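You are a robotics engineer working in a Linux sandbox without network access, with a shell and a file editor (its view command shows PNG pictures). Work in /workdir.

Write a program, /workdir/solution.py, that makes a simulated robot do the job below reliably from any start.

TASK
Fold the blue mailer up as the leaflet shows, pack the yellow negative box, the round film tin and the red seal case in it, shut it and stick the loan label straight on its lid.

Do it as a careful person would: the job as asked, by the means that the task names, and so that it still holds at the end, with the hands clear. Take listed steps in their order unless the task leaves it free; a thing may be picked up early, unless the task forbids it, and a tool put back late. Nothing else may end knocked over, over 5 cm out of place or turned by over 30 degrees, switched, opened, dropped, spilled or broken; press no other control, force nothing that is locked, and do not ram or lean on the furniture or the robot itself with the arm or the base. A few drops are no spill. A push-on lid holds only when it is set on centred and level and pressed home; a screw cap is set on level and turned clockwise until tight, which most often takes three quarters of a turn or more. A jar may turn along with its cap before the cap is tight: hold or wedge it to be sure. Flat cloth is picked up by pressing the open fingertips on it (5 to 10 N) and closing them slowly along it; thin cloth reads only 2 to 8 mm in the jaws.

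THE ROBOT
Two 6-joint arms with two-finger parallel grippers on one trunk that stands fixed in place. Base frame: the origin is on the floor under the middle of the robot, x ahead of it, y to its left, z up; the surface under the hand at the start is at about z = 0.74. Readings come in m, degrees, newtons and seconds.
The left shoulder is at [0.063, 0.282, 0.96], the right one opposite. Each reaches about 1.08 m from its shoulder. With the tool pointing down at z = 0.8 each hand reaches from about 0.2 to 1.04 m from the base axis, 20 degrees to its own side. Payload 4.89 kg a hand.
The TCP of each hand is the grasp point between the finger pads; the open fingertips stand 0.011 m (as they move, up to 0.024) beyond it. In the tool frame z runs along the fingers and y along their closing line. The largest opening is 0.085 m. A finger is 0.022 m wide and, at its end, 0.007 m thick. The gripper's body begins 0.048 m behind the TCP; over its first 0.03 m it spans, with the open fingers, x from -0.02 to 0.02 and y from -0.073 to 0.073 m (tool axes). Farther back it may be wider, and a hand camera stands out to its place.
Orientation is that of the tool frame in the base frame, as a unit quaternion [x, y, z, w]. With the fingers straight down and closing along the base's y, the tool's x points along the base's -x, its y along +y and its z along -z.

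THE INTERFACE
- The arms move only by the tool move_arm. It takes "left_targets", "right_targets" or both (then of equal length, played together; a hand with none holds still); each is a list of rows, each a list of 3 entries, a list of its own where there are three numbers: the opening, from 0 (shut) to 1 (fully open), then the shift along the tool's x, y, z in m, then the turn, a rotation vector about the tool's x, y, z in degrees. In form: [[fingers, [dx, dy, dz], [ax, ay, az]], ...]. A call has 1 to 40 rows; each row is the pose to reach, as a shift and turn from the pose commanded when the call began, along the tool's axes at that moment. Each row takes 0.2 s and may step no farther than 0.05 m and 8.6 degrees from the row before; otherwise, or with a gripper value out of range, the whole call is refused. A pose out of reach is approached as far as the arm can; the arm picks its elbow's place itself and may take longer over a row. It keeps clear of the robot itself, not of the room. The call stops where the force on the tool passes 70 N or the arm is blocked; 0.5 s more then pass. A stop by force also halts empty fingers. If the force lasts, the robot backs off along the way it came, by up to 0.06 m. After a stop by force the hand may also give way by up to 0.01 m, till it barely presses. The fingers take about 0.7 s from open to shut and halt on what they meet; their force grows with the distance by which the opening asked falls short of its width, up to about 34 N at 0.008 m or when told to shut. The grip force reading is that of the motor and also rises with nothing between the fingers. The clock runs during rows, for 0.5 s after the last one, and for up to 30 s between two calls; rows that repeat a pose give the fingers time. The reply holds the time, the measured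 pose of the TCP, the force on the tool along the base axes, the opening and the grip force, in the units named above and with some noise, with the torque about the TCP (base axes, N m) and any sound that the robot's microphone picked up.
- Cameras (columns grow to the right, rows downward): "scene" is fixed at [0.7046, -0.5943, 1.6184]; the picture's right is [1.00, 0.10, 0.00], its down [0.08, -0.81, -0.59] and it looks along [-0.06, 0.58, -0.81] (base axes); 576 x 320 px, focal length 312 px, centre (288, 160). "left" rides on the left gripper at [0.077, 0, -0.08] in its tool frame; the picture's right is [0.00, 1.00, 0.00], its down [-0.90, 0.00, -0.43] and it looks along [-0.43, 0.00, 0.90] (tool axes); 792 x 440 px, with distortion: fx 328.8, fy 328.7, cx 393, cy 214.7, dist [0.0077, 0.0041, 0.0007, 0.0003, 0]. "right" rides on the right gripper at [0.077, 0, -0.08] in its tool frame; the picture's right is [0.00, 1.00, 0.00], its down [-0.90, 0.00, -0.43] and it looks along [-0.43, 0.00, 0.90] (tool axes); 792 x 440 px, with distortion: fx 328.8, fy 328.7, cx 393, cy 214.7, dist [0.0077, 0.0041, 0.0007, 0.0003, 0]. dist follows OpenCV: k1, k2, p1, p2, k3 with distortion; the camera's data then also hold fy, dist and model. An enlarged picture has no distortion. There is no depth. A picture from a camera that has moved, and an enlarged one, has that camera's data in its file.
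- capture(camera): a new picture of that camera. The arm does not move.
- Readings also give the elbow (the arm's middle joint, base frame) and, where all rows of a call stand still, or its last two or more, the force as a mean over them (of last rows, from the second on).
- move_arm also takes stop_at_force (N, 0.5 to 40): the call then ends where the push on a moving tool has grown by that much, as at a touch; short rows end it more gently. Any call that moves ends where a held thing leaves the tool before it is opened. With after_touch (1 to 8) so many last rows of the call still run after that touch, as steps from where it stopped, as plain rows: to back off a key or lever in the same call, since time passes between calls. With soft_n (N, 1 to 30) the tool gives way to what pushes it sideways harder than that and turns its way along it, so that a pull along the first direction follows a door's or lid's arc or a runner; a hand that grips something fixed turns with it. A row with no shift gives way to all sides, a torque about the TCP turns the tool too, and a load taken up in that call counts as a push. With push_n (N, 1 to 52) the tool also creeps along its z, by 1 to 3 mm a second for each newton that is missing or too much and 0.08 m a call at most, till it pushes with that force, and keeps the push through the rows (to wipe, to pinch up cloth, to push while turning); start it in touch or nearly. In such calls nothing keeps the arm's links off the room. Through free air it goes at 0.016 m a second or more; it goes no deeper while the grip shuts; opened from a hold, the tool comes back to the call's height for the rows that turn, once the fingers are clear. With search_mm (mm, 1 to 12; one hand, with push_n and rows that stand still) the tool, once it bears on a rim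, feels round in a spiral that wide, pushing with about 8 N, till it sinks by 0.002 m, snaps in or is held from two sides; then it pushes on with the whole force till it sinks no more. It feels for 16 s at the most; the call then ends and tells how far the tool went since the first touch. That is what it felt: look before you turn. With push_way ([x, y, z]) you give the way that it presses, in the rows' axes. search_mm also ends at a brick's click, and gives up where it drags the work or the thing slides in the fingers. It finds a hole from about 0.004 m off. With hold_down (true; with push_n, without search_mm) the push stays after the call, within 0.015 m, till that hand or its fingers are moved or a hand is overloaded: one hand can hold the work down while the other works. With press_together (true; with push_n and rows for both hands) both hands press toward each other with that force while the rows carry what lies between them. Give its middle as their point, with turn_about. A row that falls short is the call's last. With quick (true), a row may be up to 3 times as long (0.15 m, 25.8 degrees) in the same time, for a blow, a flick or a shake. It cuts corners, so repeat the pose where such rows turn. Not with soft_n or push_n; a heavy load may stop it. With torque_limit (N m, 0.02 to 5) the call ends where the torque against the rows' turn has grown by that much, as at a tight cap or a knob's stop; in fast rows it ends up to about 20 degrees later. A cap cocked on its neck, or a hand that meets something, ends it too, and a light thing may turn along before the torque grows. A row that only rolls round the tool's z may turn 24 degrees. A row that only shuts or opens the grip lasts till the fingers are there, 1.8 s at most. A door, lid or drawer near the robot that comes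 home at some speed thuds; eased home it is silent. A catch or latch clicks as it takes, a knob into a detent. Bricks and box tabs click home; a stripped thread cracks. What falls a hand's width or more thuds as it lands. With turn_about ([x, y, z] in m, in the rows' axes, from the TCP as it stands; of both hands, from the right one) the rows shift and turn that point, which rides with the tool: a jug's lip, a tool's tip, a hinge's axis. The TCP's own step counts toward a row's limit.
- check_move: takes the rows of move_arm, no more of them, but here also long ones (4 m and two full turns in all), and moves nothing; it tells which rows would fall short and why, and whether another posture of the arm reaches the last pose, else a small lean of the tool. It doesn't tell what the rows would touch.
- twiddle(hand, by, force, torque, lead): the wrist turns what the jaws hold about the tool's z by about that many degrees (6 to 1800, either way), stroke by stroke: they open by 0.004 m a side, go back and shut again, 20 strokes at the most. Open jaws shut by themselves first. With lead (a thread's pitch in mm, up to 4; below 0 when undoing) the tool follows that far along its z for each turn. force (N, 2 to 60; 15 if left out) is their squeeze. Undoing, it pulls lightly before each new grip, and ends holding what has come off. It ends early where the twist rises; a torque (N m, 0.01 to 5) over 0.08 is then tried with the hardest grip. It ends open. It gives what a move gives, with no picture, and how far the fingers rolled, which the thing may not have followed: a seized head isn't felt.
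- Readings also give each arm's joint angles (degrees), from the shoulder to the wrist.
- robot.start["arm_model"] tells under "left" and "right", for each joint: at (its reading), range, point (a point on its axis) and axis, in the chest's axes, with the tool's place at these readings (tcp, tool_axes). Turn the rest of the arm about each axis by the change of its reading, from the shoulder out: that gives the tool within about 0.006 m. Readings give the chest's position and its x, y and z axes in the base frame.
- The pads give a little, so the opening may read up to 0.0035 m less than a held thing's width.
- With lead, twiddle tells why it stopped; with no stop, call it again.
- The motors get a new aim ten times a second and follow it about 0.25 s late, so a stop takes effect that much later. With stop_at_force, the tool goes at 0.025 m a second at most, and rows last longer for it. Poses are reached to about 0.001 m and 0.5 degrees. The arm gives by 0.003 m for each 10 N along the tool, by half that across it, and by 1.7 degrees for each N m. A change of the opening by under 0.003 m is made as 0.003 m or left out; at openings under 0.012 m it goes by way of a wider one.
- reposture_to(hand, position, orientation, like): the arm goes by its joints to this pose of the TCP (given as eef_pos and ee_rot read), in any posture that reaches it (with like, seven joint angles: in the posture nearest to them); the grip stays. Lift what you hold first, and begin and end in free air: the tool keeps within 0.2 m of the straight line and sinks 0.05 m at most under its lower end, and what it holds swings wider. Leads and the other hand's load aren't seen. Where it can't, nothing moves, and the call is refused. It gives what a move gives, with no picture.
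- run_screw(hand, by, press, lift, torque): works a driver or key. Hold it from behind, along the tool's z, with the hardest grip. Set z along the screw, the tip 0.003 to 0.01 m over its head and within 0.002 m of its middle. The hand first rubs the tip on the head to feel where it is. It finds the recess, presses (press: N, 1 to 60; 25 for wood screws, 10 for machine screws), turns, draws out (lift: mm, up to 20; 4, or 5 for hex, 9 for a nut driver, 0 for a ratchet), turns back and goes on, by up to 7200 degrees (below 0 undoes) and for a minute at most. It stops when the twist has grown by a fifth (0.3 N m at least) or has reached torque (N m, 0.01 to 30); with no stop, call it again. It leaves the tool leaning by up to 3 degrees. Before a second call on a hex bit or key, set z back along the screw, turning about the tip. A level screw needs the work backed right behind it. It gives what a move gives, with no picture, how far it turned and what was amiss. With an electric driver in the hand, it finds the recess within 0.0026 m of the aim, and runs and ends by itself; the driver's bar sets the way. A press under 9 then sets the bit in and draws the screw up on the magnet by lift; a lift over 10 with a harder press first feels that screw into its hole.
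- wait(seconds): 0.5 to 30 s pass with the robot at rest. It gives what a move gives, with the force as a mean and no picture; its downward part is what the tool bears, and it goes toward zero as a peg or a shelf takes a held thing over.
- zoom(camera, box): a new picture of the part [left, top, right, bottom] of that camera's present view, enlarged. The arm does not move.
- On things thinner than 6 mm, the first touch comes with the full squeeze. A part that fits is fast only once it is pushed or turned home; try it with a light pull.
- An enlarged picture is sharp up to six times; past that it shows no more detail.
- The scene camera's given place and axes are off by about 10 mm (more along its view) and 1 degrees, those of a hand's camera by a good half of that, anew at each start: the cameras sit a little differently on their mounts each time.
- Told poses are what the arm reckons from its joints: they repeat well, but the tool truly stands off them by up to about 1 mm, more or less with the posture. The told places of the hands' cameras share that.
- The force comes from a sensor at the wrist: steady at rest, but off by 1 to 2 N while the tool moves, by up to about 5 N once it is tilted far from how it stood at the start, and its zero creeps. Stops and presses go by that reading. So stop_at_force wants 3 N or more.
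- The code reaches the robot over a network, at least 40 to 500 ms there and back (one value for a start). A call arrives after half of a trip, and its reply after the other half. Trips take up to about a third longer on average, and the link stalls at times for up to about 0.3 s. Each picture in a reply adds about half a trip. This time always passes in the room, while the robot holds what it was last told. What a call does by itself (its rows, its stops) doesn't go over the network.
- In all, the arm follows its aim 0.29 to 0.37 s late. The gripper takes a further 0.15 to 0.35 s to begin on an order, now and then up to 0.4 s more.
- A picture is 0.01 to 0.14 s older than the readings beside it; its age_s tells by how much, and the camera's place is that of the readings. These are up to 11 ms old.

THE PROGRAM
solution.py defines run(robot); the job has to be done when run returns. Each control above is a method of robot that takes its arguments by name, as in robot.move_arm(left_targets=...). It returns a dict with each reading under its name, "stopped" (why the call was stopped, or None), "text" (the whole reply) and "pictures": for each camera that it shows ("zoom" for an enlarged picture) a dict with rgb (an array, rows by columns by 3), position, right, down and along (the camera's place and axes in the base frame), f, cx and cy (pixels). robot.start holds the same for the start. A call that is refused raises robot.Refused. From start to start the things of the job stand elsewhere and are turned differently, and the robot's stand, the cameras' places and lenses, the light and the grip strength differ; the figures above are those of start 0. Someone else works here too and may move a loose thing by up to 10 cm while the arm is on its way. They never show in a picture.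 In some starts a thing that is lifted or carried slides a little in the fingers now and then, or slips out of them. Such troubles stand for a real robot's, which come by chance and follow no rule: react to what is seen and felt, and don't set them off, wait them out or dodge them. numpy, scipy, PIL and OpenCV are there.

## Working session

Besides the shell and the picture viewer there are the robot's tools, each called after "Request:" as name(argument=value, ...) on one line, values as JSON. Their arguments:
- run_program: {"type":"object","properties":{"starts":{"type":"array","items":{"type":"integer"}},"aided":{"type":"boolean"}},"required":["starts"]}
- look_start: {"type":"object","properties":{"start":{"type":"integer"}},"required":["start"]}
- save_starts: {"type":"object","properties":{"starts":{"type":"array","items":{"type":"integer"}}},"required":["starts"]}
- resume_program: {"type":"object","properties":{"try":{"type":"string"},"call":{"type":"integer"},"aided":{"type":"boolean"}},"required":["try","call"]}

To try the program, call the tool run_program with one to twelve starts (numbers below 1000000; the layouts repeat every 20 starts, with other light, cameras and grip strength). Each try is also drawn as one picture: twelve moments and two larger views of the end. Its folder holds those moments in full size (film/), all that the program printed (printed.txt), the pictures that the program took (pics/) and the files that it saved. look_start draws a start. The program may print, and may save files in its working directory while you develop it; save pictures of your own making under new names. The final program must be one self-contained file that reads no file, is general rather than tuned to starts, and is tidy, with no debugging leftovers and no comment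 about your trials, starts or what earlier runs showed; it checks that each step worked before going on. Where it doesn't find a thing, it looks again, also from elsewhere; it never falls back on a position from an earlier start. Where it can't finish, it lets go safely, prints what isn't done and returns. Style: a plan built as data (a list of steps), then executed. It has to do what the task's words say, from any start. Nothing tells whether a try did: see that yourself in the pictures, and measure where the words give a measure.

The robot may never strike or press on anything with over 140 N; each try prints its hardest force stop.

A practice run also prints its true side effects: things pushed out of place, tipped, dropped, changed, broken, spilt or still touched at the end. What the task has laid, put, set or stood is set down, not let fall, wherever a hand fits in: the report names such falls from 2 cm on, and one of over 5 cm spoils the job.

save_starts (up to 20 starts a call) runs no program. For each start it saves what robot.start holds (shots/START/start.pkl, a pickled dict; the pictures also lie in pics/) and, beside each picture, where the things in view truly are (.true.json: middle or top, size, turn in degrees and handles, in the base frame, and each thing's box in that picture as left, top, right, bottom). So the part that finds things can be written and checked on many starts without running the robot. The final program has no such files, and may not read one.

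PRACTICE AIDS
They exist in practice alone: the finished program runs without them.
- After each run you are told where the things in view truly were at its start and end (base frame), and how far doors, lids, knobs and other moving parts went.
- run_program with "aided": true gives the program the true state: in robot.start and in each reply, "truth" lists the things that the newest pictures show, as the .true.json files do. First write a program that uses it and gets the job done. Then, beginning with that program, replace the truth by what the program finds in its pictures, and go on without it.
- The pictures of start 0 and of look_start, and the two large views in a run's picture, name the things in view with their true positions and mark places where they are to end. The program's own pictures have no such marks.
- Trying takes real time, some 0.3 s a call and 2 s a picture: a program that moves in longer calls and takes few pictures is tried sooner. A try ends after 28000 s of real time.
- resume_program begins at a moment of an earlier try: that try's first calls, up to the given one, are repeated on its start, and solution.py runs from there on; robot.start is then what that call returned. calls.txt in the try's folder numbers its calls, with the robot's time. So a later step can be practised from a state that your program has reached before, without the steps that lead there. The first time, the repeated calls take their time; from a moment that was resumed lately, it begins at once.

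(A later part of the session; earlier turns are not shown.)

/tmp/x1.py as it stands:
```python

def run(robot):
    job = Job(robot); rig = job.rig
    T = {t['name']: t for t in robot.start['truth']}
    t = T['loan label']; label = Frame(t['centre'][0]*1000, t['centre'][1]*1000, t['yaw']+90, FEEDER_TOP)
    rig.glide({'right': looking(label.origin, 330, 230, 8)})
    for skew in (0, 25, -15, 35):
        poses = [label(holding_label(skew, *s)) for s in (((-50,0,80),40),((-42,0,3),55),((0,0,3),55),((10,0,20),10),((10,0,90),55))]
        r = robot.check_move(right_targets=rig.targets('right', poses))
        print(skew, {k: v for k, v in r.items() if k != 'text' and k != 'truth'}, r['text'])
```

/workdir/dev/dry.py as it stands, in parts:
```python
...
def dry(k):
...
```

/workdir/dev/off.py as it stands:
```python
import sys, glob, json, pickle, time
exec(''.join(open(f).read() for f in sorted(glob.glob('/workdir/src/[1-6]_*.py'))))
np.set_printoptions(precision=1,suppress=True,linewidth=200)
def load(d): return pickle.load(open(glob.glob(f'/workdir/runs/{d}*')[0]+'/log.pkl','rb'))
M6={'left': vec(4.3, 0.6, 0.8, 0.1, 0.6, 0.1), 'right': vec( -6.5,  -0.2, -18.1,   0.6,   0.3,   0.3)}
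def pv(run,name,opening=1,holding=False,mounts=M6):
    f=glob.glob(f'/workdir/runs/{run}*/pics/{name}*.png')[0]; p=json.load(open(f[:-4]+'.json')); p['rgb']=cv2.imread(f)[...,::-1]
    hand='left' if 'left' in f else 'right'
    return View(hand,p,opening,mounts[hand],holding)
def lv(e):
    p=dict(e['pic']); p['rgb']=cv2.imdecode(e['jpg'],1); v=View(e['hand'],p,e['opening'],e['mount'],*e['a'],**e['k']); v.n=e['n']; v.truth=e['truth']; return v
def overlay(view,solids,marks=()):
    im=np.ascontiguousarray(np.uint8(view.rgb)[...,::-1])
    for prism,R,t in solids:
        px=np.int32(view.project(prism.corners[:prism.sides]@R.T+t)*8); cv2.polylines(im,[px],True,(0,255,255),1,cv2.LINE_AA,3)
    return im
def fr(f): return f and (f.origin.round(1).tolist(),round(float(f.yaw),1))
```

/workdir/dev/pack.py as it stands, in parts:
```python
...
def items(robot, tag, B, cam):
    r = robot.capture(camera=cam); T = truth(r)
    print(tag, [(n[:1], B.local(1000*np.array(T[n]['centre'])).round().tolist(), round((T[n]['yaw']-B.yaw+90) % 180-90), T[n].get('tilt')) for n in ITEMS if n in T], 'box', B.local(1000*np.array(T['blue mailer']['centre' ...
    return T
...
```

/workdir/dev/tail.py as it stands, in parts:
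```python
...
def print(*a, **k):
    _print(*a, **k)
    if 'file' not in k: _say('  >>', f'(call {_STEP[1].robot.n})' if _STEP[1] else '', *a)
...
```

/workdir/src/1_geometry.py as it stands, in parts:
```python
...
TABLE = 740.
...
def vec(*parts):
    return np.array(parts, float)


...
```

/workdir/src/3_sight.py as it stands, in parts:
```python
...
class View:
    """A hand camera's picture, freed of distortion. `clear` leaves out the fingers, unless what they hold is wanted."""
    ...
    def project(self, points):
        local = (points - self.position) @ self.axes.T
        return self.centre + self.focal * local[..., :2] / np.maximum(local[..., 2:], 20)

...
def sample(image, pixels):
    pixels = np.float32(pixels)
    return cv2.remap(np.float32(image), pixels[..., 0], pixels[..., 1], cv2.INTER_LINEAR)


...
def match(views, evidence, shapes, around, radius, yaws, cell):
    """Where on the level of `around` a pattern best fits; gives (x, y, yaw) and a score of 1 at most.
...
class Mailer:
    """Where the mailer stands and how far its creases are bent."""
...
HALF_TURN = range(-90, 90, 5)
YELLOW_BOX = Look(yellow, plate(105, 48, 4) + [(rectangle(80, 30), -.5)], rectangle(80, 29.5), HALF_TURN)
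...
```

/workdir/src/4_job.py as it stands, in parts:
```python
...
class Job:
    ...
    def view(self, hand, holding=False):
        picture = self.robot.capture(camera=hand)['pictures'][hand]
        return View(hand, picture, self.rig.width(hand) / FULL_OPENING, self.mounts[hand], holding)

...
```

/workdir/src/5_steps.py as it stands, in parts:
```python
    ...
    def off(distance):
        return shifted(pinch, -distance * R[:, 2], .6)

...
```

```bash
cd /workdir; cat > /tmp/a.py <<'E'
exec(open('/workdir/dev/off.py').read())
L=load('049_start208')
vs=[e for e in L if e['kind']=='view' and 259<=e['n']<=278]
ims=[]
for e in vs[:6]:
    v=lv(e)
    def evidence(view): return np.tanh(YELLOW_BOX.colour(view) / (.02 * view.rgb.sum(-1) + 2))
    print(e['n'],e['hand'],v.position, match([v],evidence,YELLOW_BOX.shapes,vec(640,330,762),260,HALF_TURN,2), [ (t['name'],t['centre'],t['yaw']) for t in e['truth'] if 'yellow n' in t['name']])
v=lv(vs[0])
ev=np.tanh(YELLOW_BOX.colour(v) / (.02 * v.rgb.sum(-1) + 2))
cv2.imwrite('/tmp/a.png',np.vstack([np.uint8(v.rgb[...,::-1]),np.uint8(np.dstack([ev*127+128]*3))]))
E
python3 /tmp/a.py
```

```text
259 left [ 564.6  315.1 1143.8] (array([652., 298.,   0.]), np.float32(0.1264143)) [('yellow negative box', [0.67, 0.345, 0.753], -90.0)]
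260 right [ 561.8 -215.5 1149.8] (array([664., 348., -90.]), np.float32(0.41342282)) [('yellow negative box', [0.67, 0.345, 0.753], -90.0)]
262 left [ 558.1  384.7 1181.8] (array([666., 348., -90.]), np.float32(0.46420747)) [('yellow negative box', [0.67, 0.345, 0.753], -90.0)]
264 left [ 642.4  376.1 1081.8] (array([672., 346., -90.]), np.float32(0.34533703)) [('yellow negative box', [0.67, 0.345, 0.753], -90.0)]
266 left [ 604.6  371.9 1182.6] (array([666., 348., -90.]), np.float32(0.3170381)) [('yellow negative box', [0.67, 0.345, 0.753], -90.0)]
268 left [ 724.5  342.2 1181.3] (array([674., 346., -90.]), np.float32(0.30265886)) [('yellow negative box', [0.67, 0.345, 0.753], -90.0)]
```

View /tmp/a.png

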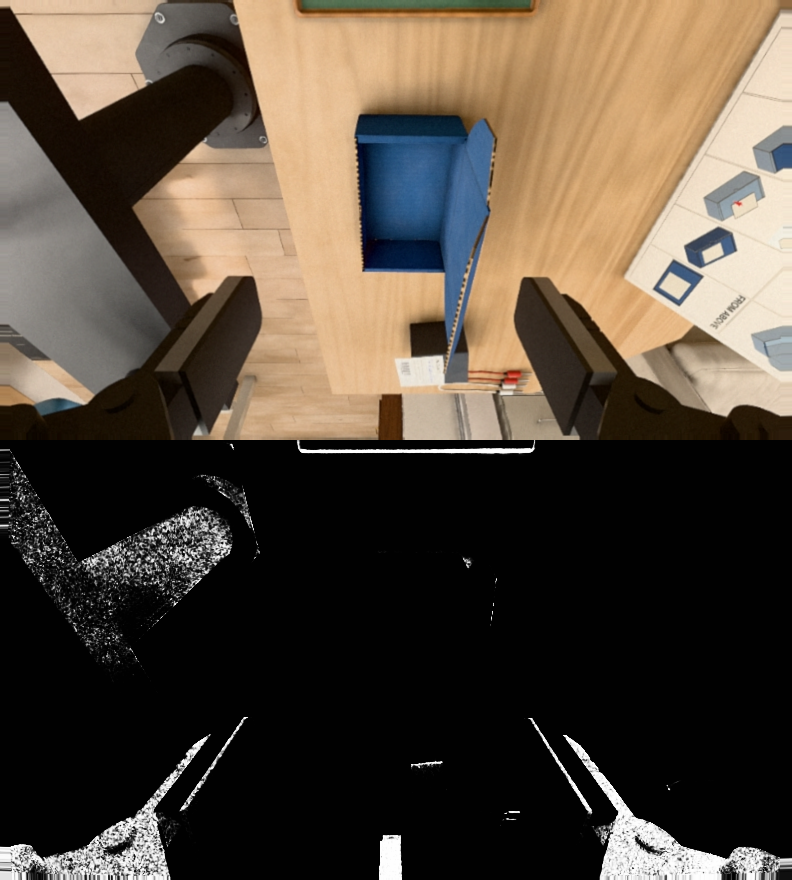

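```bash
cd /workdir; cat > /tmp/a.py <<'E'
exec(open('/workdir/dev/off.py').read())
L=load('049_start208')
vs=[e for e in L if e['kind']=='view' and e['n'] in (264,266)]
out=[]
for e in vs:
    v=lv(e)
    ev=np.tanh(YELLOW_BOX.colour(v) / (.02 * v.rgb.sum(-1) + 2))
    c=np.int32(v.project(vec(670,345,762)))
    s=np.s_[max(0,c[1]-110):max(0,c[1]-110)+220,c[0]-120:c[0]+120]
    out.append(np.hstack([np.uint8(v.rgb[...,::-1])[s],np.uint8(np.dstack([ev*127+128]*3))[s]]))
    for d in ((0,0),(20,0),(-20,0),(0,47),(0,-47),(30,0),(-30,0)):
        print(d, sample(v.rgb, v.project(vec(670+d[0],345+d[1],762))[None,None]).round())
cv2.imwrite('/tmp/a.png',cv2.resize(np.vstack(out),None,fx=2,fy=2))
E
python3 /tmp/a.py
```

```text
(0, 0) [[[163. 154. 137.]]]
(20, 0) [[[236. 188.  83.]]]
(-20, 0) [[[237. 188.  85.]]]
(0, 47) [[[240. 191.  88.]]]
(0, -47) [[[236. 188.  89.]]]
(30, 0) [[[45. 57. 29.]]]
(-30, 0) [[[64. 82. 54.]]]
(0, 0) [[[176. 169. 152.]]]
(20, 0) [[[243. 194.  88.]]]
(-20, 0) [[[243. 192.  82.]]]
(0, 47) [[[242. 193.  89.]]]
(0, -47) [[[241. 192.  89.]]]
(30, 0) [[[46. 56. 28.]]]
(-30, 0) [[[65. 81. 53.]]]
```

View /tmp/a.png

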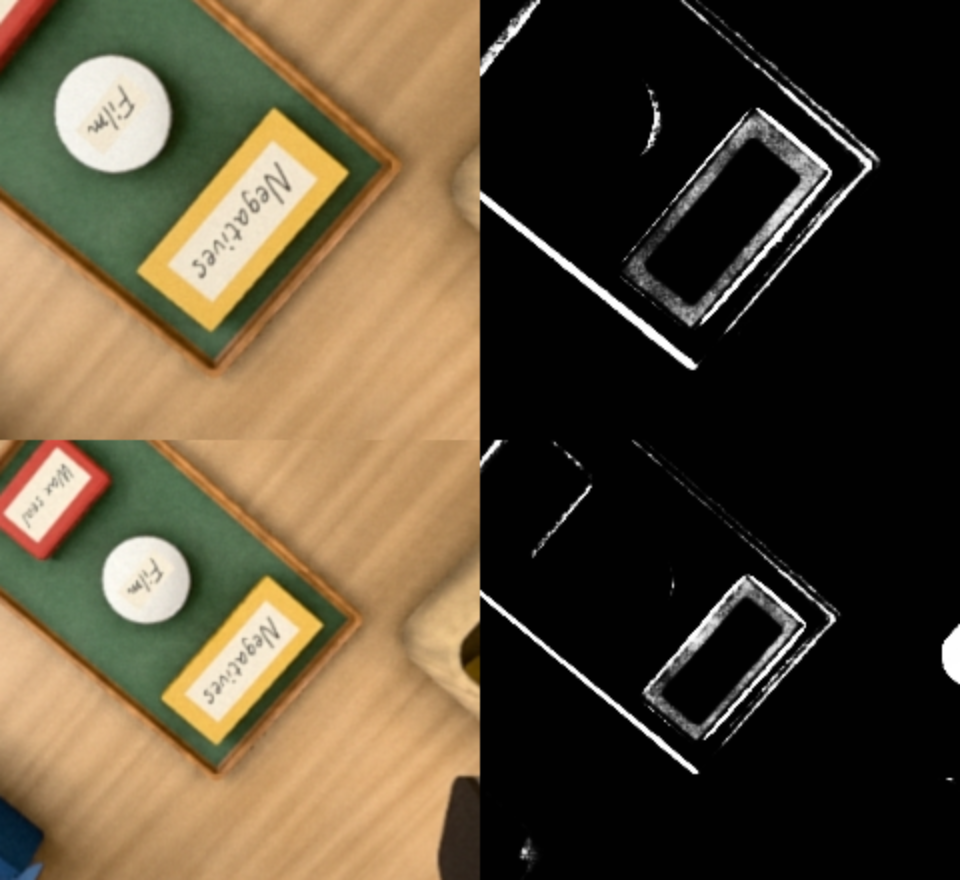

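Request:
save_starts(starts=[300,301,302,303,304,305,306,307,308,309,310,311,312,313,314,315,316,317,318,319])

```text
shots/300: start.pkl, pics/000_scene.true.json, pics/000_right.true.json, pics/000_left.true.json
shots/301: start.pkl, pics/000_scene.true.json, pics/000_right.true.json, pics/000_left.true.json
shots/302: start.pkl, pics/000_scene.true.json, pics/000_right.true.json, pics/000_left.true.json
shots/303: start.pkl, pics/000_scene.true.json, pics/000_right.true.json, pics/000_left.true.json
shots/304: start.pkl, pics/000_scene.true.json, pics/000_right.true.json, pics/000_left.true.json
shots/305: start.pkl, pics/000_scene.true.json, pics/000_right.true.json, pics/000_left.true.json
shots/306: start.pkl, pics/000_scene.true.json, pics/000_right.true.json, pics/000_left.true.json
shots/307: start.pkl, pics/000_scene.true.json, pics/000_right.true.json, pics/000_left.true.json
shots/308: start.pkl, pics/000_scene.true.json, pics/000_right.true.json, pics/000_left.true.json
shots/309: start.pkl, pics/000_scene.true.json, pics/000_right.true.json, pics/000_left.true.json
shots/310: start.pkl, pics/000_scene.true.json, pics/000_right.true.json, pics/000_left.true.json
shots/311: start.pkl, pics/000_scene.true.json, pics/000_right.true.json, pics/000_left.true.json
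shots/312: start.pkl, pics/000_scene.true.json, pics/000_right.true.json, pics/000_left.true.json
shots/313: start.pkl, pics/000_scene.true.json, pics/000_right.true.json, pics/000_left.true.json
shots/314: start.pkl, pics/000_scene.true.json, pics/000_right.true.json, pics/000_left.true.json
shots/315: start.pkl, pics/000_scene.true.json, pics/000_right.true.json, pics/000_left.true.json
shots/316: start.pkl, pics/000_scene.true.json, pics/000_right.true.json, pics/000_left.true.json
shots/317: start.pkl, pics/000_scene.true.json, pics/000_right.true.json, pics/000_left.true.json
shots/318: start.pkl, pics/000_scene.true.json, pics/000_right.true.json, pics/000_left.true.json
shots/319: start.pkl, pics/000_scene.true.json, pics/000_right.true.json, pics/000_left.true.json
```

```bash
cd /workdir; ls shots/5 shots/5/pics; python3 - <<'E'
import json,glob
f=glob.glob('/workdir/shots/5/pics/*scene.true.json')[0]
T=json.load(open(f))
T=T if isinstance(T,list) else T.get('things',T)
for t in T:
    if 'now' not in t: print({k:v for k,v in t.items() if k not in('box',)})
E
cat dev/t_plan.py
```

```text
shots/5:
pics
start.pkl

shots/5/pics:
000_left.json
000_left.png
000_left.true.json
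000_right.json
000_right.png
000_right.true.json
000_scene.json
000_scene.png
000_scene.true.json
{'name': 'blue mailer', 'centre': [0.672, 0.007, 0.741], 'size': [0.216, 0.123, 0.003], 'yaw': -107.0, 'tilt': 0, 'foot_top_z': [0.74, 0.743]}
{'name': 'yellow negative box', 'centre': [0.653, 0.436, 0.753], 'size': [0.105, 0.048, 0.017], 'yaw': 54.0, 'tilt': 0, 'foot_top_z': [0.745, 0.762]}
{'name': 'blue mailer inside', 'top': [0.676, 0.005, 0.743], 'size': [0.172, 0.096], 'yaw': -107.0}
{'name': 'round film tin', 'centre': [0.719, 0.388, 0.753], 'size': [0.056, 0.056, 0.017], 'yaw': 54.0, 'tilt': 0, 'foot_top_z': [0.745, 0.762]}
{'name': 'red seal case', 'centre': [0.784, 0.341, 0.753], 'size': [0.07, 0.046, 0.016], 'yaw': 54.0, 'tilt': 0, 'foot_top_z': [0.745, 0.761]}
{'name': 'loan label', 'centre': [0.737, -0.332, 0.815], 'size': [0.114, 0.092, 0.0], 'yaw': -88.0, 'tilt': 0, 'foot_top_z': [0.814, 0.816]}
{'name': 'pine loan tray', 'centre': [0.718, 0.389, 0.745], 'size': [0.15, 0.25, 0.011], 'yaw': 54.0, 'tilt': 0, 'foot_top_z': [0.74, 0.751]}
{'name': 'label feeder', 'centre': [0.774, -0.331, 0.777], 'size': [0.12, 0.118, 0.075], 'yaw': -88.0, 'tilt': 0, 'foot_top_z': [0.74, 0.815]}
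import sys,glob,time,json
exec(''.join(open(f).read() for f in sorted(glob.glob('src/[1-6]_*.py'))))
np.set_printoptions(precision=0,suppress=True,linewidth=200)
def lay(k):
    T={}
    for f in glob.glob(f'shots/{k}/pics/*.true.json'):
        d=json.load(open(f))
        for t in (d if isinstance(d,list) else d['things']): T[t['name']]=t
    return T
for k in range(20):
    T=lay(k); job=Job.__new__(Job); c=lambda n:np.array(T[n]['centre'][:2])*1000
    job.mailer=Mailer([*c('blue mailer'),T['blue mailer']['yaw']+90],{n:0. for n in PANELS if n!='floor'})
    n='pine loan tray' if 'pine loan tray' in T else next((n for n in ('round film tin','red seal case','yellow negative box') if n in T),None)
    if n is None: print(k,'no tray'); continue
    job.tray=Frame(*c(n),T[n]['yaw']); job.feeder=Frame(*c('loan label'),T['loan label']['yaw']+90)
    ends=job.mailer.frame()(low_points(job.mailer))[:,0]; job.depth=min(ends.min(),job.tray(np.c_[rectangle(150,250),np.zeros(4)])[:,0].min()),ends.max()
    out=[]; t=time.time()
    for i,s in enumerate(PLAN[1:],1):
        if s.room and lacks(job,job.mailer.place[None],s.room).max()>0:
            g=best_place(job,[s.room]+[o.room for o in PLAN[i+1:] if o.room][:3]); now=job.mailer.place; P=low_points(job.mailer)
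            pc=clearance(job,np.linspace(now,g,20),P).min(); job.mailer=Mailer(g,job.mailer.bends)
            out.append('%s %s path %.0f lack %.0f'%(s.name.split()[2][:5]+s.name.split()[-2][:4],g,pc,lacks(job,g[None],s.room).max()))
        job.mailer=job.mailer.changed(s.expected)
    print(k,np.array(job.depth),' | '.join(out),'%.0fs'%(time.time()-t))
```

```bash
cd /workdir; cat > /tmp/a.py <<'E'
exec(open('/workdir/dev/off.py').read())
def sv(k,cam):
    p=json.load(open(f'/workdir/shots/{k}/pics/000_{cam}.json')); p['rgb']=cv2.imread(f'/workdir/shots/{k}/pics/000_{cam}.png')[...,::-1]
    return View(cam,p,1,np.zeros(6),cam=='scene')
x,y=np.meshgrid(np.arange(1250,150,-4.),np.arange(750,-750,-4.),indexing='ij'); level=np.dstack([x,y,0*x+TABLE])
ims=[]
for k in range(20):
    v=sv(k,'scene'); im=np.ascontiguousarray(np.uint8(sample(v.rgb,v.project(level)))[...,::-1])
    for X in range(300,1200,100): cv2.line(im,(0,int((1250-X)/4)),(12,int((1250-X)/4)),(0,0,255)); cv2.putText(im,str(X//100),(14,int((1250-X)/4)+4),0,.35,(0,0,255))
    cv2.putText(im,str(k),(330,20),0,.7,(0,255,0),2); ims.append(im)
cv2.imwrite('/tmp/a.png',np.vstack([np.hstack(ims[i:i+5]) for i in range(0,20,5)]))
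E
python3 /tmp/a.py
```

```text
(no output)
```

View /tmp/a.png

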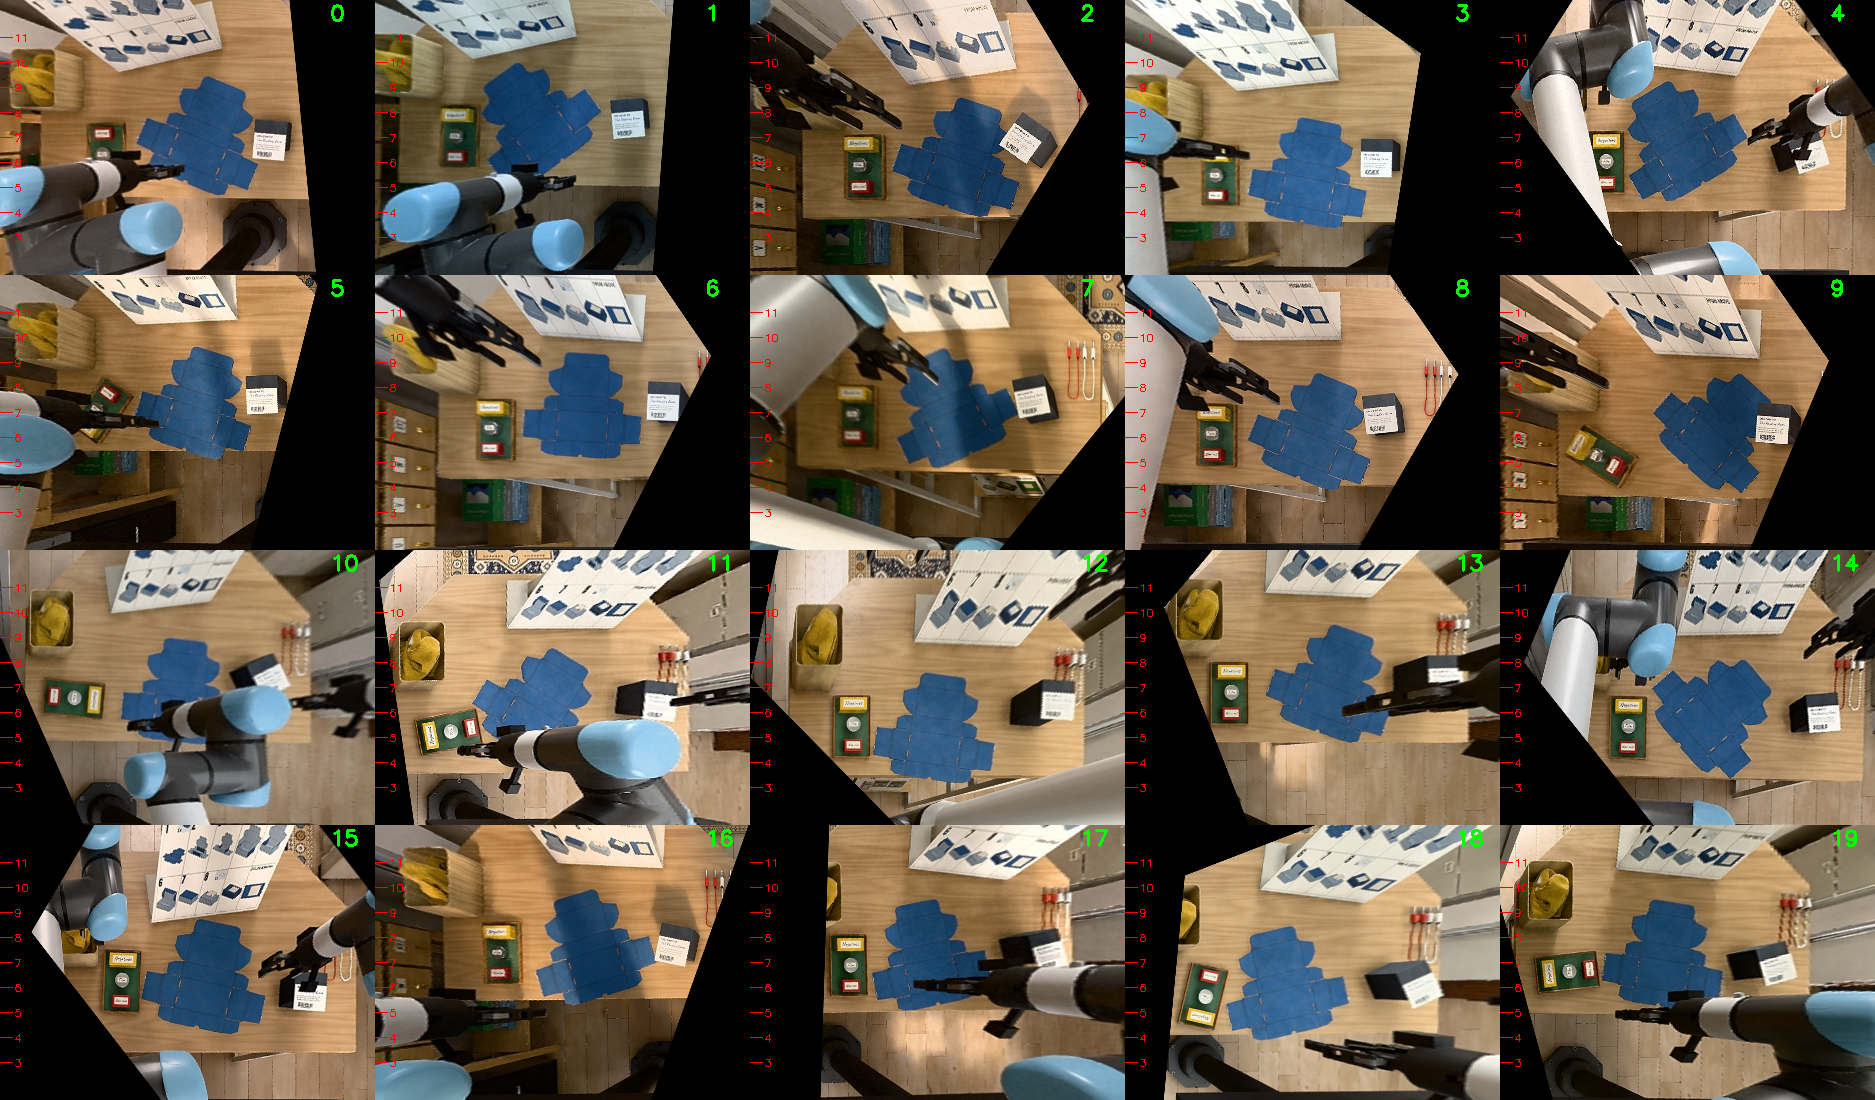

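```bash
cd /workdir; cat dev/dry.py; cat dev/reach.py | head -60
```

```text
"""kinematic dry run of the whole plan on given layouts: reach, joint ranges, clearances"""
import sys, glob, json, pickle, time
sys.path.insert(0,'/workdir/dev')
import model as M
from scipy.spatial import cKDTree
exec(''.join(open(f).read() for f in sorted(glob.glob('/workdir/src/[1-6]_*.py'))))
np.set_printoptions(precision=0,suppress=True,linewidth=200)
def lay(k):
    T={}
    for f in glob.glob(f'/workdir/shots/{k}/pics/*.true.json'):
        for t in json.load(open(f))['things']: T[t['name']]=t
    return T
class Mock:
    class Refused(Exception): pass
    def __init__(s,k):
        s.start=pickle.load(open(f'/workdir/shots/{k}/start.pkl','rb')); s.r=dict(s.start); s.rows=[]; s.clock=0
        s.P={h:(1000*np.array(s.r[h+'_eef_pos']),Rotation.from_quat(s.r[h+'_ee_rot']).as_matrix(),1.) for h in HANDS}
    def move_arm(s,**k):
        T={h:k[h+'_targets'] for h in HANDS if h+'_targets' in k}; n={len(v) for v in T.values()}; assert len(n)==1 and 1<=max(n)<=40
        P0=dict(s.P); s.clock+=.7
        for i in range(max(n)):
            d=0
            for h,v in T.items():
                g,dp,dr=v[i]; p,R,_=P0[h]; new=(p+R@dp*1000,R@Rotation.from_rotvec(dr,True).as_matrix(),g); assert 0<=g<=1,g
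                d=max(d,np.linalg.norm(new[0]-s.P[h][0])); assert d<=50 and np.degrees(Rotation.from_matrix(s.P[h][1].T@new[1]).magnitude())<8.6
                s.P[h]=new
            s.clock+=max(.2,d/25*('stop_at_force' in k)); s.rows.append((STEP[0],dict(s.P),JOB[0].mailer,sys._getframe(1) and where()))
        for h in HANDS: s.r[h+'_eef_pos']=s.P[h][0]/1000; s.r[h+'_ee_rot']=Rotation.from_matrix(s.P[h][1]).as_quat(); s.r[h+'_width']=max(.003,s.P[h][2]*.085+.009*(.3<s.P[h][2]<.6))
        s.r.update(stopped=None,text='click'); return dict(s.r)
    def check_move(s,**k): return dict(text='ok')
    def wait(s,seconds): s.clock+=seconds; return dict(s.r)
def where():
    f=sys._getframe(2)
    while f and (f.f_code.co_name in ('move_arm','play','go','glide','feel','rise','fingers','bear','_feel','hold','release','<dictcomp>')): f=f.f_back
    return f'{f.f_code.co_name}:{f.f_lineno}'
STEP=[0]; JOB=[None]; W={}
def _feel(rig,hand,way,step=2,force=4,**how):
    rig.go({hand:shifted(rig.aim[hand],way*(1-6/np.linalg.norm(way)) if np.linalg.norm(way)>40 else way*.45)},step=step,limit=4); return rig.aim[hand]
Rig.feel=_feel; Rig.force=lambda rig,h: vec(rig.aim[h].p[2],0,0)
def _look(job,expected): job.park(); job.mailer=job.mailer.changed(expected); job.robot.clock+=2
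Job.look=_look; Job.view=lambda *a,**k: None; Job.in_place=lambda *a: True
def track(v,b,e,*a,**k): return b,1.
def locate(views,look,around,radius,*a,**k):
    for it in ITEMS:
        if look is it.look and radius>40 : return Frame(*W[it.name][:3],around[2])
    if look is FELT: return Frame(*W['tray'],around[2])
    return Frame(*around[:2],0,around[2])
def locate_label(views,around,radius): return Frame(*W['label'],around[2])
def find_blank(views): return Mailer(W['box'],{n:0. for n in PANELS if n!='floor'})
def calibrate(views,m): return m,{h:np.zeros(6) for h in HANDS},1.
def packed(job,item,*a): return W['in'].get(item.name)
def label_on_lid(job,views): return vec(0,0,0)
def setup(k):
    T=lay(k); c=lambda n:np.array(T[n]['centre'][:2])*1000
    W['box']=(*c('blue mailer'),T['blue mailer']['yaw']+90); W['label']=(*c('loan label'),T['loan label']['yaw']+90); W['in']={}
    n=next(n for n in ('pine loan tray','round film tin') if n in T) if 'pine loan tray' in T or 'round film tin' in T else None
    if n: W['tray']=(*c(n),T[n]['yaw'])
    else:
        n=next(n for n in ('red seal case','yellow negative box') if n in T); y=T[n]['yaw']; W['tray']=(*(c(n)+(81 if n[0]=='r' else -81)*vec(cos(y+90),sin(y+90))),y)
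    F=Frame(*W['tray'])
    for it,y in zip(ITEMS,(80,0,-81)): W[it.name]=(*F(vec(0,y,0))[:2],wrap(F.yaw,180))
def dry(k):
    setup(k); robot=Mock(k); job=JOB[0]=Job(robot); times=[]
    for i,step in enumerate(PLAN):
        STEP[0]=i; t=robot.clock
        if step.room: make_room(job,[step.room]+[o.room for o in PLAN[i+1:] if o.room][:3])
        step.do(job); job.look(step.expected); times.append(round(robot.clock-t))
        for it in ITEMS:
            if step.name.startswith('pack the '+it.name): W['in'][it.name]=vec(*it.spot,0)
    return robot,job,times
RANGE=np.array([M.ARM['left']['range'][j] for j in M.J],float)
if __name__=='__main__':
  for k in map(int,sys.argv[1:]):
    robot,job,times=dry(k); print(k,'time',round(robot.clock),times if len(sys.argv)<3 else '')
    q={h:None for h in HANDS}; bad={}; last={}; C={}; L={}
    def note(key,val):
        bad[key]=min(bad.get(key,1e9),val)
    for step,P,m,w in robot.rows:
        for h in HANDS:
            if last.get(h) is P[h]: continue
            last[h]=P[h]; old=q[h]; q[h],e=M.ik(h,P[h][0]/1000,P[h][1],q[h])
            if e>1e-3: note((step,w,h[0],'reach'),-e*1000)
            if old is not None and abs(q[h]-old).max()>25: note((step,w,h[0],'jump'),-abs(q[h]-old).max())
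            rg=np.array([M.ARM[h]['range'][j] for j in M.J],float); mg=np.minimum(q[h]-rg[:,0],rg[:,1]-q[h])
            if mg.min()<5: note((step,w,h[0],'joint%d'%(mg.argmin()+1)),mg.min())
            pts,pad=M.hand(P[h]); lk=M.linkpts(h,q[h])*1000; C[h]=np.vstack([np.c_[pts[::4],0*pts[::4,0]],lk]); L[h]=lk
            if job.tray and step>0:
              for nm,(fr,mid,half,ht) in zip(('tray','feeder'),job.obstacles()):
                if (nm=='tray' and w.split(':')[0] in('pick','set_down','let_go')) or (nm=='feeder' and w.startswith('peel')): continue
                l=fr.local(C[h][:,:3]); d=np.c_[abs(l[:,:2]-mid)-half,C[h][:,2]-TABLE-ht]; d=np.linalg.norm(d.clip(0),axis=1)+d.max(1).clip(None,0)-C[h][:,3]
                if d.min()<6: note((step,w,h[0],nm),d.min())
            z=(np.r_[pts[~pad,2],lk[14:,2]-lk[14:,3]]).min()-TABLE
            if z<8: note((step,w,h[0],'table'),z)
        a,b=C['left'],C['right']; hb=b[:,3]==0
        gap=min((cKDTree(b[hb,:3]).query(a[:,:3])[0]-a[:,3]).min(),(np.linalg.norm(a[:,None,:3]-L['right'][None,:,:3],axis=-1)-a[:,None,3]-L['right'][None,:,3]).min())
        if gap<12: note((step,w,'','arms'),gap)
    print('   '+'; '.join('%d %s %s %s %.0f'%(*key,v) for key,v in bad.items()))
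import sys
sys.argv=['x']
exec(open('/workdir/dev/dry.py').read().split("if __name__")[0])
import base64
REC=[]; _p=Rig.play
def play(rig,paths,*a,**k):
    w=where()
    for h,v in paths.items():
        for p in (v if isinstance(v,list) else [v]): REC.append((STEP[0],h,w,p))
    return _p(rig,paths,*a,**k)
Rig.play=play
out={}
for k,place in ((12,(505,5,-12)),(2,(513,-115,0)),(3,(513,45,12)),(19,(601,130,12)),(16,(593,-175,0)),(14,(560,-80,-10))):
    setup(k); robot=Mock(k); job=JOB[0]=Job(robot); REC.clear()
    for i,step in enumerate(PLAN):
        STEP[0]=i
        if i==1: job.mailer=Mailer(place,job.mailer.bends)
        if i==17: job.mailer=Mailer((max(572,place[0]),*place[1:]),job.mailer.bends)
        step.do(job); job.look(step.expected)
        for it in ITEMS:
            if step.name.startswith('pack the '+it.name): W['in'][it.name]=vec(*it.spot,0)
    L={h:[] for h in HANDS}
    for s,h,w,p in REC:
        if s and (not L[h] or np.linalg.norm(L[h][-1][2][0]-p.p)>25 or np.trace(L[h][-1][2][1].T@p.R)<2.98): L[h].append((s,w,(p.p,p.R,p.g)))
    out[k]=place,L; print(k,{h:len(v) for h,v in L.items()})
open('/tmp/x1.py','w').write('''
import pickle,base64
def run(robot):
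    OUT=pickle.loads(base64.b64decode(%r))
    job=Job(robot); rig=job.rig; T={t['name']:t for t in robot.start['truth']}; x=T['loan label']['centre'][0]
    for k in ((12,2) if x>.55 and x<.6 else (3,19) if x<.55 else (16,14)):
        place,L=OUT[k]
        rig.glide({'left':looking((620,330,TABLE),480,180,5),'right':looking((620,-330,TABLE),480,180,5)})
        for h in HANDS:
            l=L[h]
            while l:
                n=1; d=a=0; prev=rig.aim[h]
                for n,(s,w,p) in enumerate(l[:40]):
                    d+=np.linalg.norm(p[0]-prev[0]); a+=np.degrees(Rotation.from_matrix(prev[1].T@p[1]).magnitude()); prev=p
                    if d>3700 or a>650: n-=1; break
                part,l=l[:n+1],l[n+1:]
                t=robot.check_move(**{h+'_targets':rig.targets(h,[Pose(*p) for _,_,p in part])})['text']
                if 'fall short' in t:
                    rows=[int(q) for q in re.findall(r'\\d+',t.split('(')[0])]
                    print(k,place,h,[part[q-1][:2] for q in rows],t.split('(')[1][:90])
'''%base64.b64encode(pickle.dumps(out)))
```

```bash
cd /workdir; cat > dev/far.py <<'E'
import sys
ARGS=sys.argv[1:]
src=open('/workdir/dev/dry.py').read()
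a,b=src.split("if __name__=='__main__':")
exec(a)
def make_room(job,rooms): job.mailer=Mailer(PLACE,job.mailer.bends)
for arg in ARGS:
    PLACE=eval(arg); print(PLACE); sys.argv=['x','16']
    exec('if 1:'+b.replace("if d.min()<6: note","if 0: note"))
E
(python3 dev/far.py 655,0,0 655,-60,-12 > /tmp/f1.txt &  python3 dev/far.py 700,0,0 700,-60,-15 > /tmp/f2.txt; wait); cat /tmp/f1.txt /tmp/f2.txt
python3 - <<'E'
import json,glob
for k in range(20):
    T={}
    for f in glob.glob(f'/workdir/shots/{k}/pics/*.true.json')+glob.glob(f'/workdir/shots/{300+k}/pics/*.true.json'):
        for t in json.load(open(f))['things']: T[t['name']]=t
    g=lambda n,o=0: ([round(1000*v) for v in T[n]['centre'][:2]],T[n]['yaw']+o) if n in T else None
    print(k,g('blue mailer',90),g('pine loan tray'),g('loan label',90))
E
```

```text
(655, 0, 0)
16 time 878 [19, 87, 62, 54, 54, 53, 62, 62, 37, 19, 36, 19, 37, 35, 35, 35, 32, 57, 83]
   1 pry:937 r reach -272; 1 pry:937 r joint3 0; 1 pry:938 r reach -254; 1 pry:938 r joint3 0; 1 pry:939 r reach -253; 1 pry:939 r joint3 0; 1 pry:942 r reach -253; 1 pry:942 r joint3 0; 1 pry:944 r reach -270; 1 pry:944 r joint3 0; 1 raise_lid:970 r reach -263; 1 raise_lid:970 r joint3 0; 1 raise_lid:971 r reach -222; 1 raise_lid:971 r joint3 0; 1 raise_lid:984 r joint3 0; 1 raise_lid:984 r reach -151; 1 fold_back:995 r reach -277; 1 fold_back:995 r joint3 0; 1 fold_back:996 r reach -8; 1 fold_back:996 r joint3 0; 5 square_walls:1081 r reach -165; 5 square_walls:1081 r joint3 0
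(655, -60, -12)
(700, 0, 0)
16 time 878 [19, 87, 62, 54, 54, 53, 62, 62, 37, 19, 36, 19, 37, 35, 35, 35, 32, 57, 83]
   1 pry:937 r reach -819; 1 pry:937 r joint3 0; 1 pry:937 r table -352; 1 pry:937 r jump -385; 1 pry:937 r joint4 -1366; 1 pry:938 r reach -750; 1 pry:938 r jump -354; 1 pry:938 r joint4 -2423; 1 pry:938 r table -301; 1 pry:939 r reach -596; 1 pry:939 r jump -356; 1 pry:939 r joint4 -2780; 1 pry:939 r table -188; 1 pry:942 r reach -806; 1 pry:942 r jump -357; 1 pry:942 r joint4 -4204; 1 pry:942 r table -438; 1 pry:944 r reach -867; 1 pry:944 r joint4 -5391; 1 pry:944 r table -459; 1 pry:944 r jump -429; 1 raise_lid:970 r reach -276; 1 raise_lid:970 r jump -501; 1 raise_lid:970 r joint4 -6958; 1 raise_lid:971 r reach -518; 1 raise_lid:971 r jump -133; 1 raise_lid:971 r joint4 -7090; 1 raise_lid:971 r table -136; 1 raise_lid:973 r reach -255; 1 raise_lid:973 r joint4 -7062; 1 raise_lid:978 r reach -289; 1 raise_lid:978 r joint4 -7065; 1 raise_lid:981 r reach -297; 1 raise_lid:981 r joint4 -7069; 1 raise_lid:982 r joint4 -7053; 1 raise_lid:983 r joint4 -7052; 1 raise_lid:984 r reach -901; 1 raise_lid:984 r joint4 -7906; 1 raise_lid:984 r jump -408; 1 raise_lid:984 r table -388; 1 fold_back:995 r reach -1092; 1 fold_back:995 r jump -637; 1 fold_back:995 r joint4 -11772; 1 fold_back:995 r table -457; 1 fold_back:996 r reach -320; 1 fold_back:996 r joint4 -11774; 1 fold_back:1000 r joint4 -11768; 1 fold_back:1000 r reach -129; 1 fold_back:1002 r joint4 -11729; 1 park:739 r joint4 -11717; 2 fold_front:1016 r joint4 -11714; 2 fold_front:1018 r joint4 -11696; 2 pry:937 r joint4 -11684; 2 pry:938 r joint4 -11675; 2 pry:939 r joint4 -11677; 2 pry:942 r joint4 -11680; 2 pry:944 r joint4 -11680; 2 fold_front:1021 r joint4 -11686; 2 fold_front:1023 r joint4 -11683; 2 fold_front:1024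 r joint4 -11678; 2 fold_front:1027 r joint4 -11646; 2 fold_front:1028 r joint4 -11696; 2 park:739 r joint4 -11717; 3 fold_ears:1038 r joint4 -11714; 3 fold_ears:1040 r joint4 -11694; 3 fold_ears:1041 r joint4 -11685; 3 fold_ears:1043 r joint4 -11690; 3 fold_ears:1049 r joint4 -11716; 3 fold_ears:1050 r joint4 -11711; 3 fold_ears:1052 r joint4 -11657; 3 fold_ears:1053 r joint4 -11696; 3 park:739 r joint4 -11717; 4 fold_ears:1037 r joint4 -11712; 4 fold_ears:1054 r joint4 -11685; 4 park:739 r joint4 -11717; 5 square_walls:1075 r joint4 -11714; 5 square_walls:1077 r joint4 -11695; 5 square_walls:1078 r joint4 -11687; 5 square_walls:1079 r joint4 -11696; 5 square_walls:1081 r joint4 -12134; 5 square_walls:1081 r reach -459; 5 square_walls:1081 r jump -368; 5 square_walls:1082 r reach -630; 5 square_walls:1082 r joint4 -15018; 5 square_walls:1082 r jump -577; 5 square_walls:1082 r table -210; 5 square_walls:1084 r reach -599; 5 square_walls:1084 r joint4 -15728; 5 square_walls:1084 r jump -407; 5 square_walls:1084 r table -232; 5 square_walls:1085 r joint4 -15648; 5 square_walls:1086 r joint4 -15649; 5 square_walls:1087 r joint4 -15656; 5 park:739 r joint4 -15677; 6 roll_side:1128 r joint4 -15672; 6 roll_side:1130 r joint4 -15645; 6 park:739 r joint4 -15677; 7 stand_side:1104 r joint4 -15674; 7 pry:937 r joint4 -15654; 7 pry:938 r joint4 -15638; 7 pry:939 r joint4 -15638; 7 pry:942 r joint4 -15645; 7 pry:944 r joint4 -15645; 7 stand_side:1113 r joint4 -15647; 7 stand_side:1115 r joint4 -15649; 7 stand_side:1116 r joint4 -15650; 7 roll_side:1132 r joint4 -15595; 7 roll_side:1134 r joint4 -15591; 7 roll_side:1140 r joint4 -15591; 7 roll_side:1143 r joint4 -15588; 7 roll_side:1147 r joint4 -15588; 7 roll_side:1148 r joint4 -15656; 7 park:739 r joint4 -15677; 8 park:739 r joint4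 -15677; 9 park:739 r joint4 -15677; 10 park:739 r joint4 -15677; 11 park:739 r joint4 -15677; 12 park:739 r joint4 -15677; 13 fold_wing:1268 r joint4 -15675; 13 fold_wing:1275 r joint4 -15686; 13 fold_wing:1276 r joint4 -15684; 13 fold_wing:1279 r joint4 -15664; 13 park:739 r joint4 -15677; 14 fold_wing:1268 r joint4 -15674; 14 fold_wing:1270 r joint4 -15633; 14 fold_wing:1271 r joint4 -15629; 14 fold_wing:1274 r joint4 -15629; 14 fold_wing:1280 r joint4 -15630; 14 fold_wing:1281 r joint4 -15630; 14 fold_wing:1282 r joint4 -15638; 14 park:739 r joint4 -15677; 15 fold_flap:1293 r joint4 -15687; 15 fold_flap:1297 r joint4 -15684; 15 fold_flap:1299 r joint4 -15676; 15 fold_flap:1300 r joint4 -15683; 15 park:739 r joint4 -15677; 16 shut_lid:1320 r joint4 -15698; 16 shut_lid:1321 r joint4 -15694; 16 shut_lid:1324 r joint4 -15639; 16 shut_lid:1327 r joint4 -15659; 16 shut_lid:1328 r joint4 -15667; 16 park:739 r joint4 -15677; 17 search:770 r joint4 -15700; 17 peel:1360 r joint4 -15674; 17 peel:1364 r joint4 -15574; 17 peel:1365 r joint4 -15547; 17 peel:1366 r joint4 -15547; 17 peel:1367 r joint4 -15633; 17 peel:1369 r joint4 -15621; 17 peel:1370 r joint4 -15579; 17 lay_label:1387 r joint4 -15562; 17 lay_label:1391 r joint4 -15572; 17 lay_label:1394 r joint4 -15571; 17 lay_label:1411 r joint4 -15564; 17 lay_label:1412 r joint4 -15563; 17 lay_label:1414 r joint4 -15614; 17 park:739 r joint4 -15677; 18 press_label:1424 r joint4 -15674; 18 press_label:1425 r joint4 -15656; 18 press_label:1426 r joint4 -15664; 18 press_label:1427 r joint4 -15673; 18 park:739 r joint4 -15677
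(700, -60, -15)
0 ([624, -36], -22.0) ([618, 321], 92.0) ([660, -345], -4.0)
1 ([696, 64], 37.0) ([690, 395], -90.0) ([739, -297], 6.0)
2 ([551, -99], -19.0) ([590, 245], -90.0) ([625, -392], -36.0)
3 ([468, 38], -11.0) ([540, 395], -90.0) ([574, -287], -1.0)
4 ([612, 18], 30.0) ([590, 345], -90.0) ([579, -391], 19.0)
5 ([672, 7], -17.0) ([718, 389], 54.0) ([737, -332], 2.0)
6 ([654, -52], -4.0) ([640, 295], -90.0) ([679, -428], -3.0)
7 ([617, -91], 26.0) ([640, 295], -90.0) ([655, -434], 12.0)
8 ([539, -15], -21.0) ([590, 345], -90.0) ([619, -337], 7.0)
9 ([568, -66], -41.0) ([506, 351], -31.0) ([582, -382], -4.0)
10 ([623, 6], -6.0) ([671, 447], 175.0) ([730, -295], 27.0)
11 ([552, 132], -32.0) ([516, 463], 11.0) ([592, -265], -7.0)
12 ([455, 9], -8.0) ([540, 345], -90.0) ([564, -357], -3.0)
13 ([656, -49], -20.0) ([690, 345], -90.0) ([704, -366], 1.0)
14 ([561, -51], -48.0) ([540, 245], -90.0) ([555, -467], 6.0)
15 ([566, -48], -12.0) ([628, 276], -92.0) ([536, -405], -4.0)
16 ([681, -129], 16.0) ([740, 245], -90.0) ([720, -472], -13.0)
17 ([647, 0], 11.0) ([690, 345], -90.0) ([711, -365], 14.0)
18 ([524, 107], 13.0) ([555, 451], 77.0) ([574, -291], 25.0)
19 ([661, 99], -8.0) ([669, 490], 7.0) ([674, -244], 16.0)Traceback (most recent call last):
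  File "/workdir/dev/far.py", line 9, in <module>
    exec('if 1:'+b.replace("if d.min()<6: note","if 0: note"))
                 ^^^^^^^^^
AttributeError: 'numpy.ndarray' object has no attribute 'replace'
Traceback (most recent call last):
  File "/workdir/dev/far.py", line 9, in <module>
    exec('if 1:'+b.replace("if d.min()<6: note","if 0: note"))
                 ^^^^^^^^^
AttributeError: 'numpy.ndarray' object has no attribute 'replace'
```

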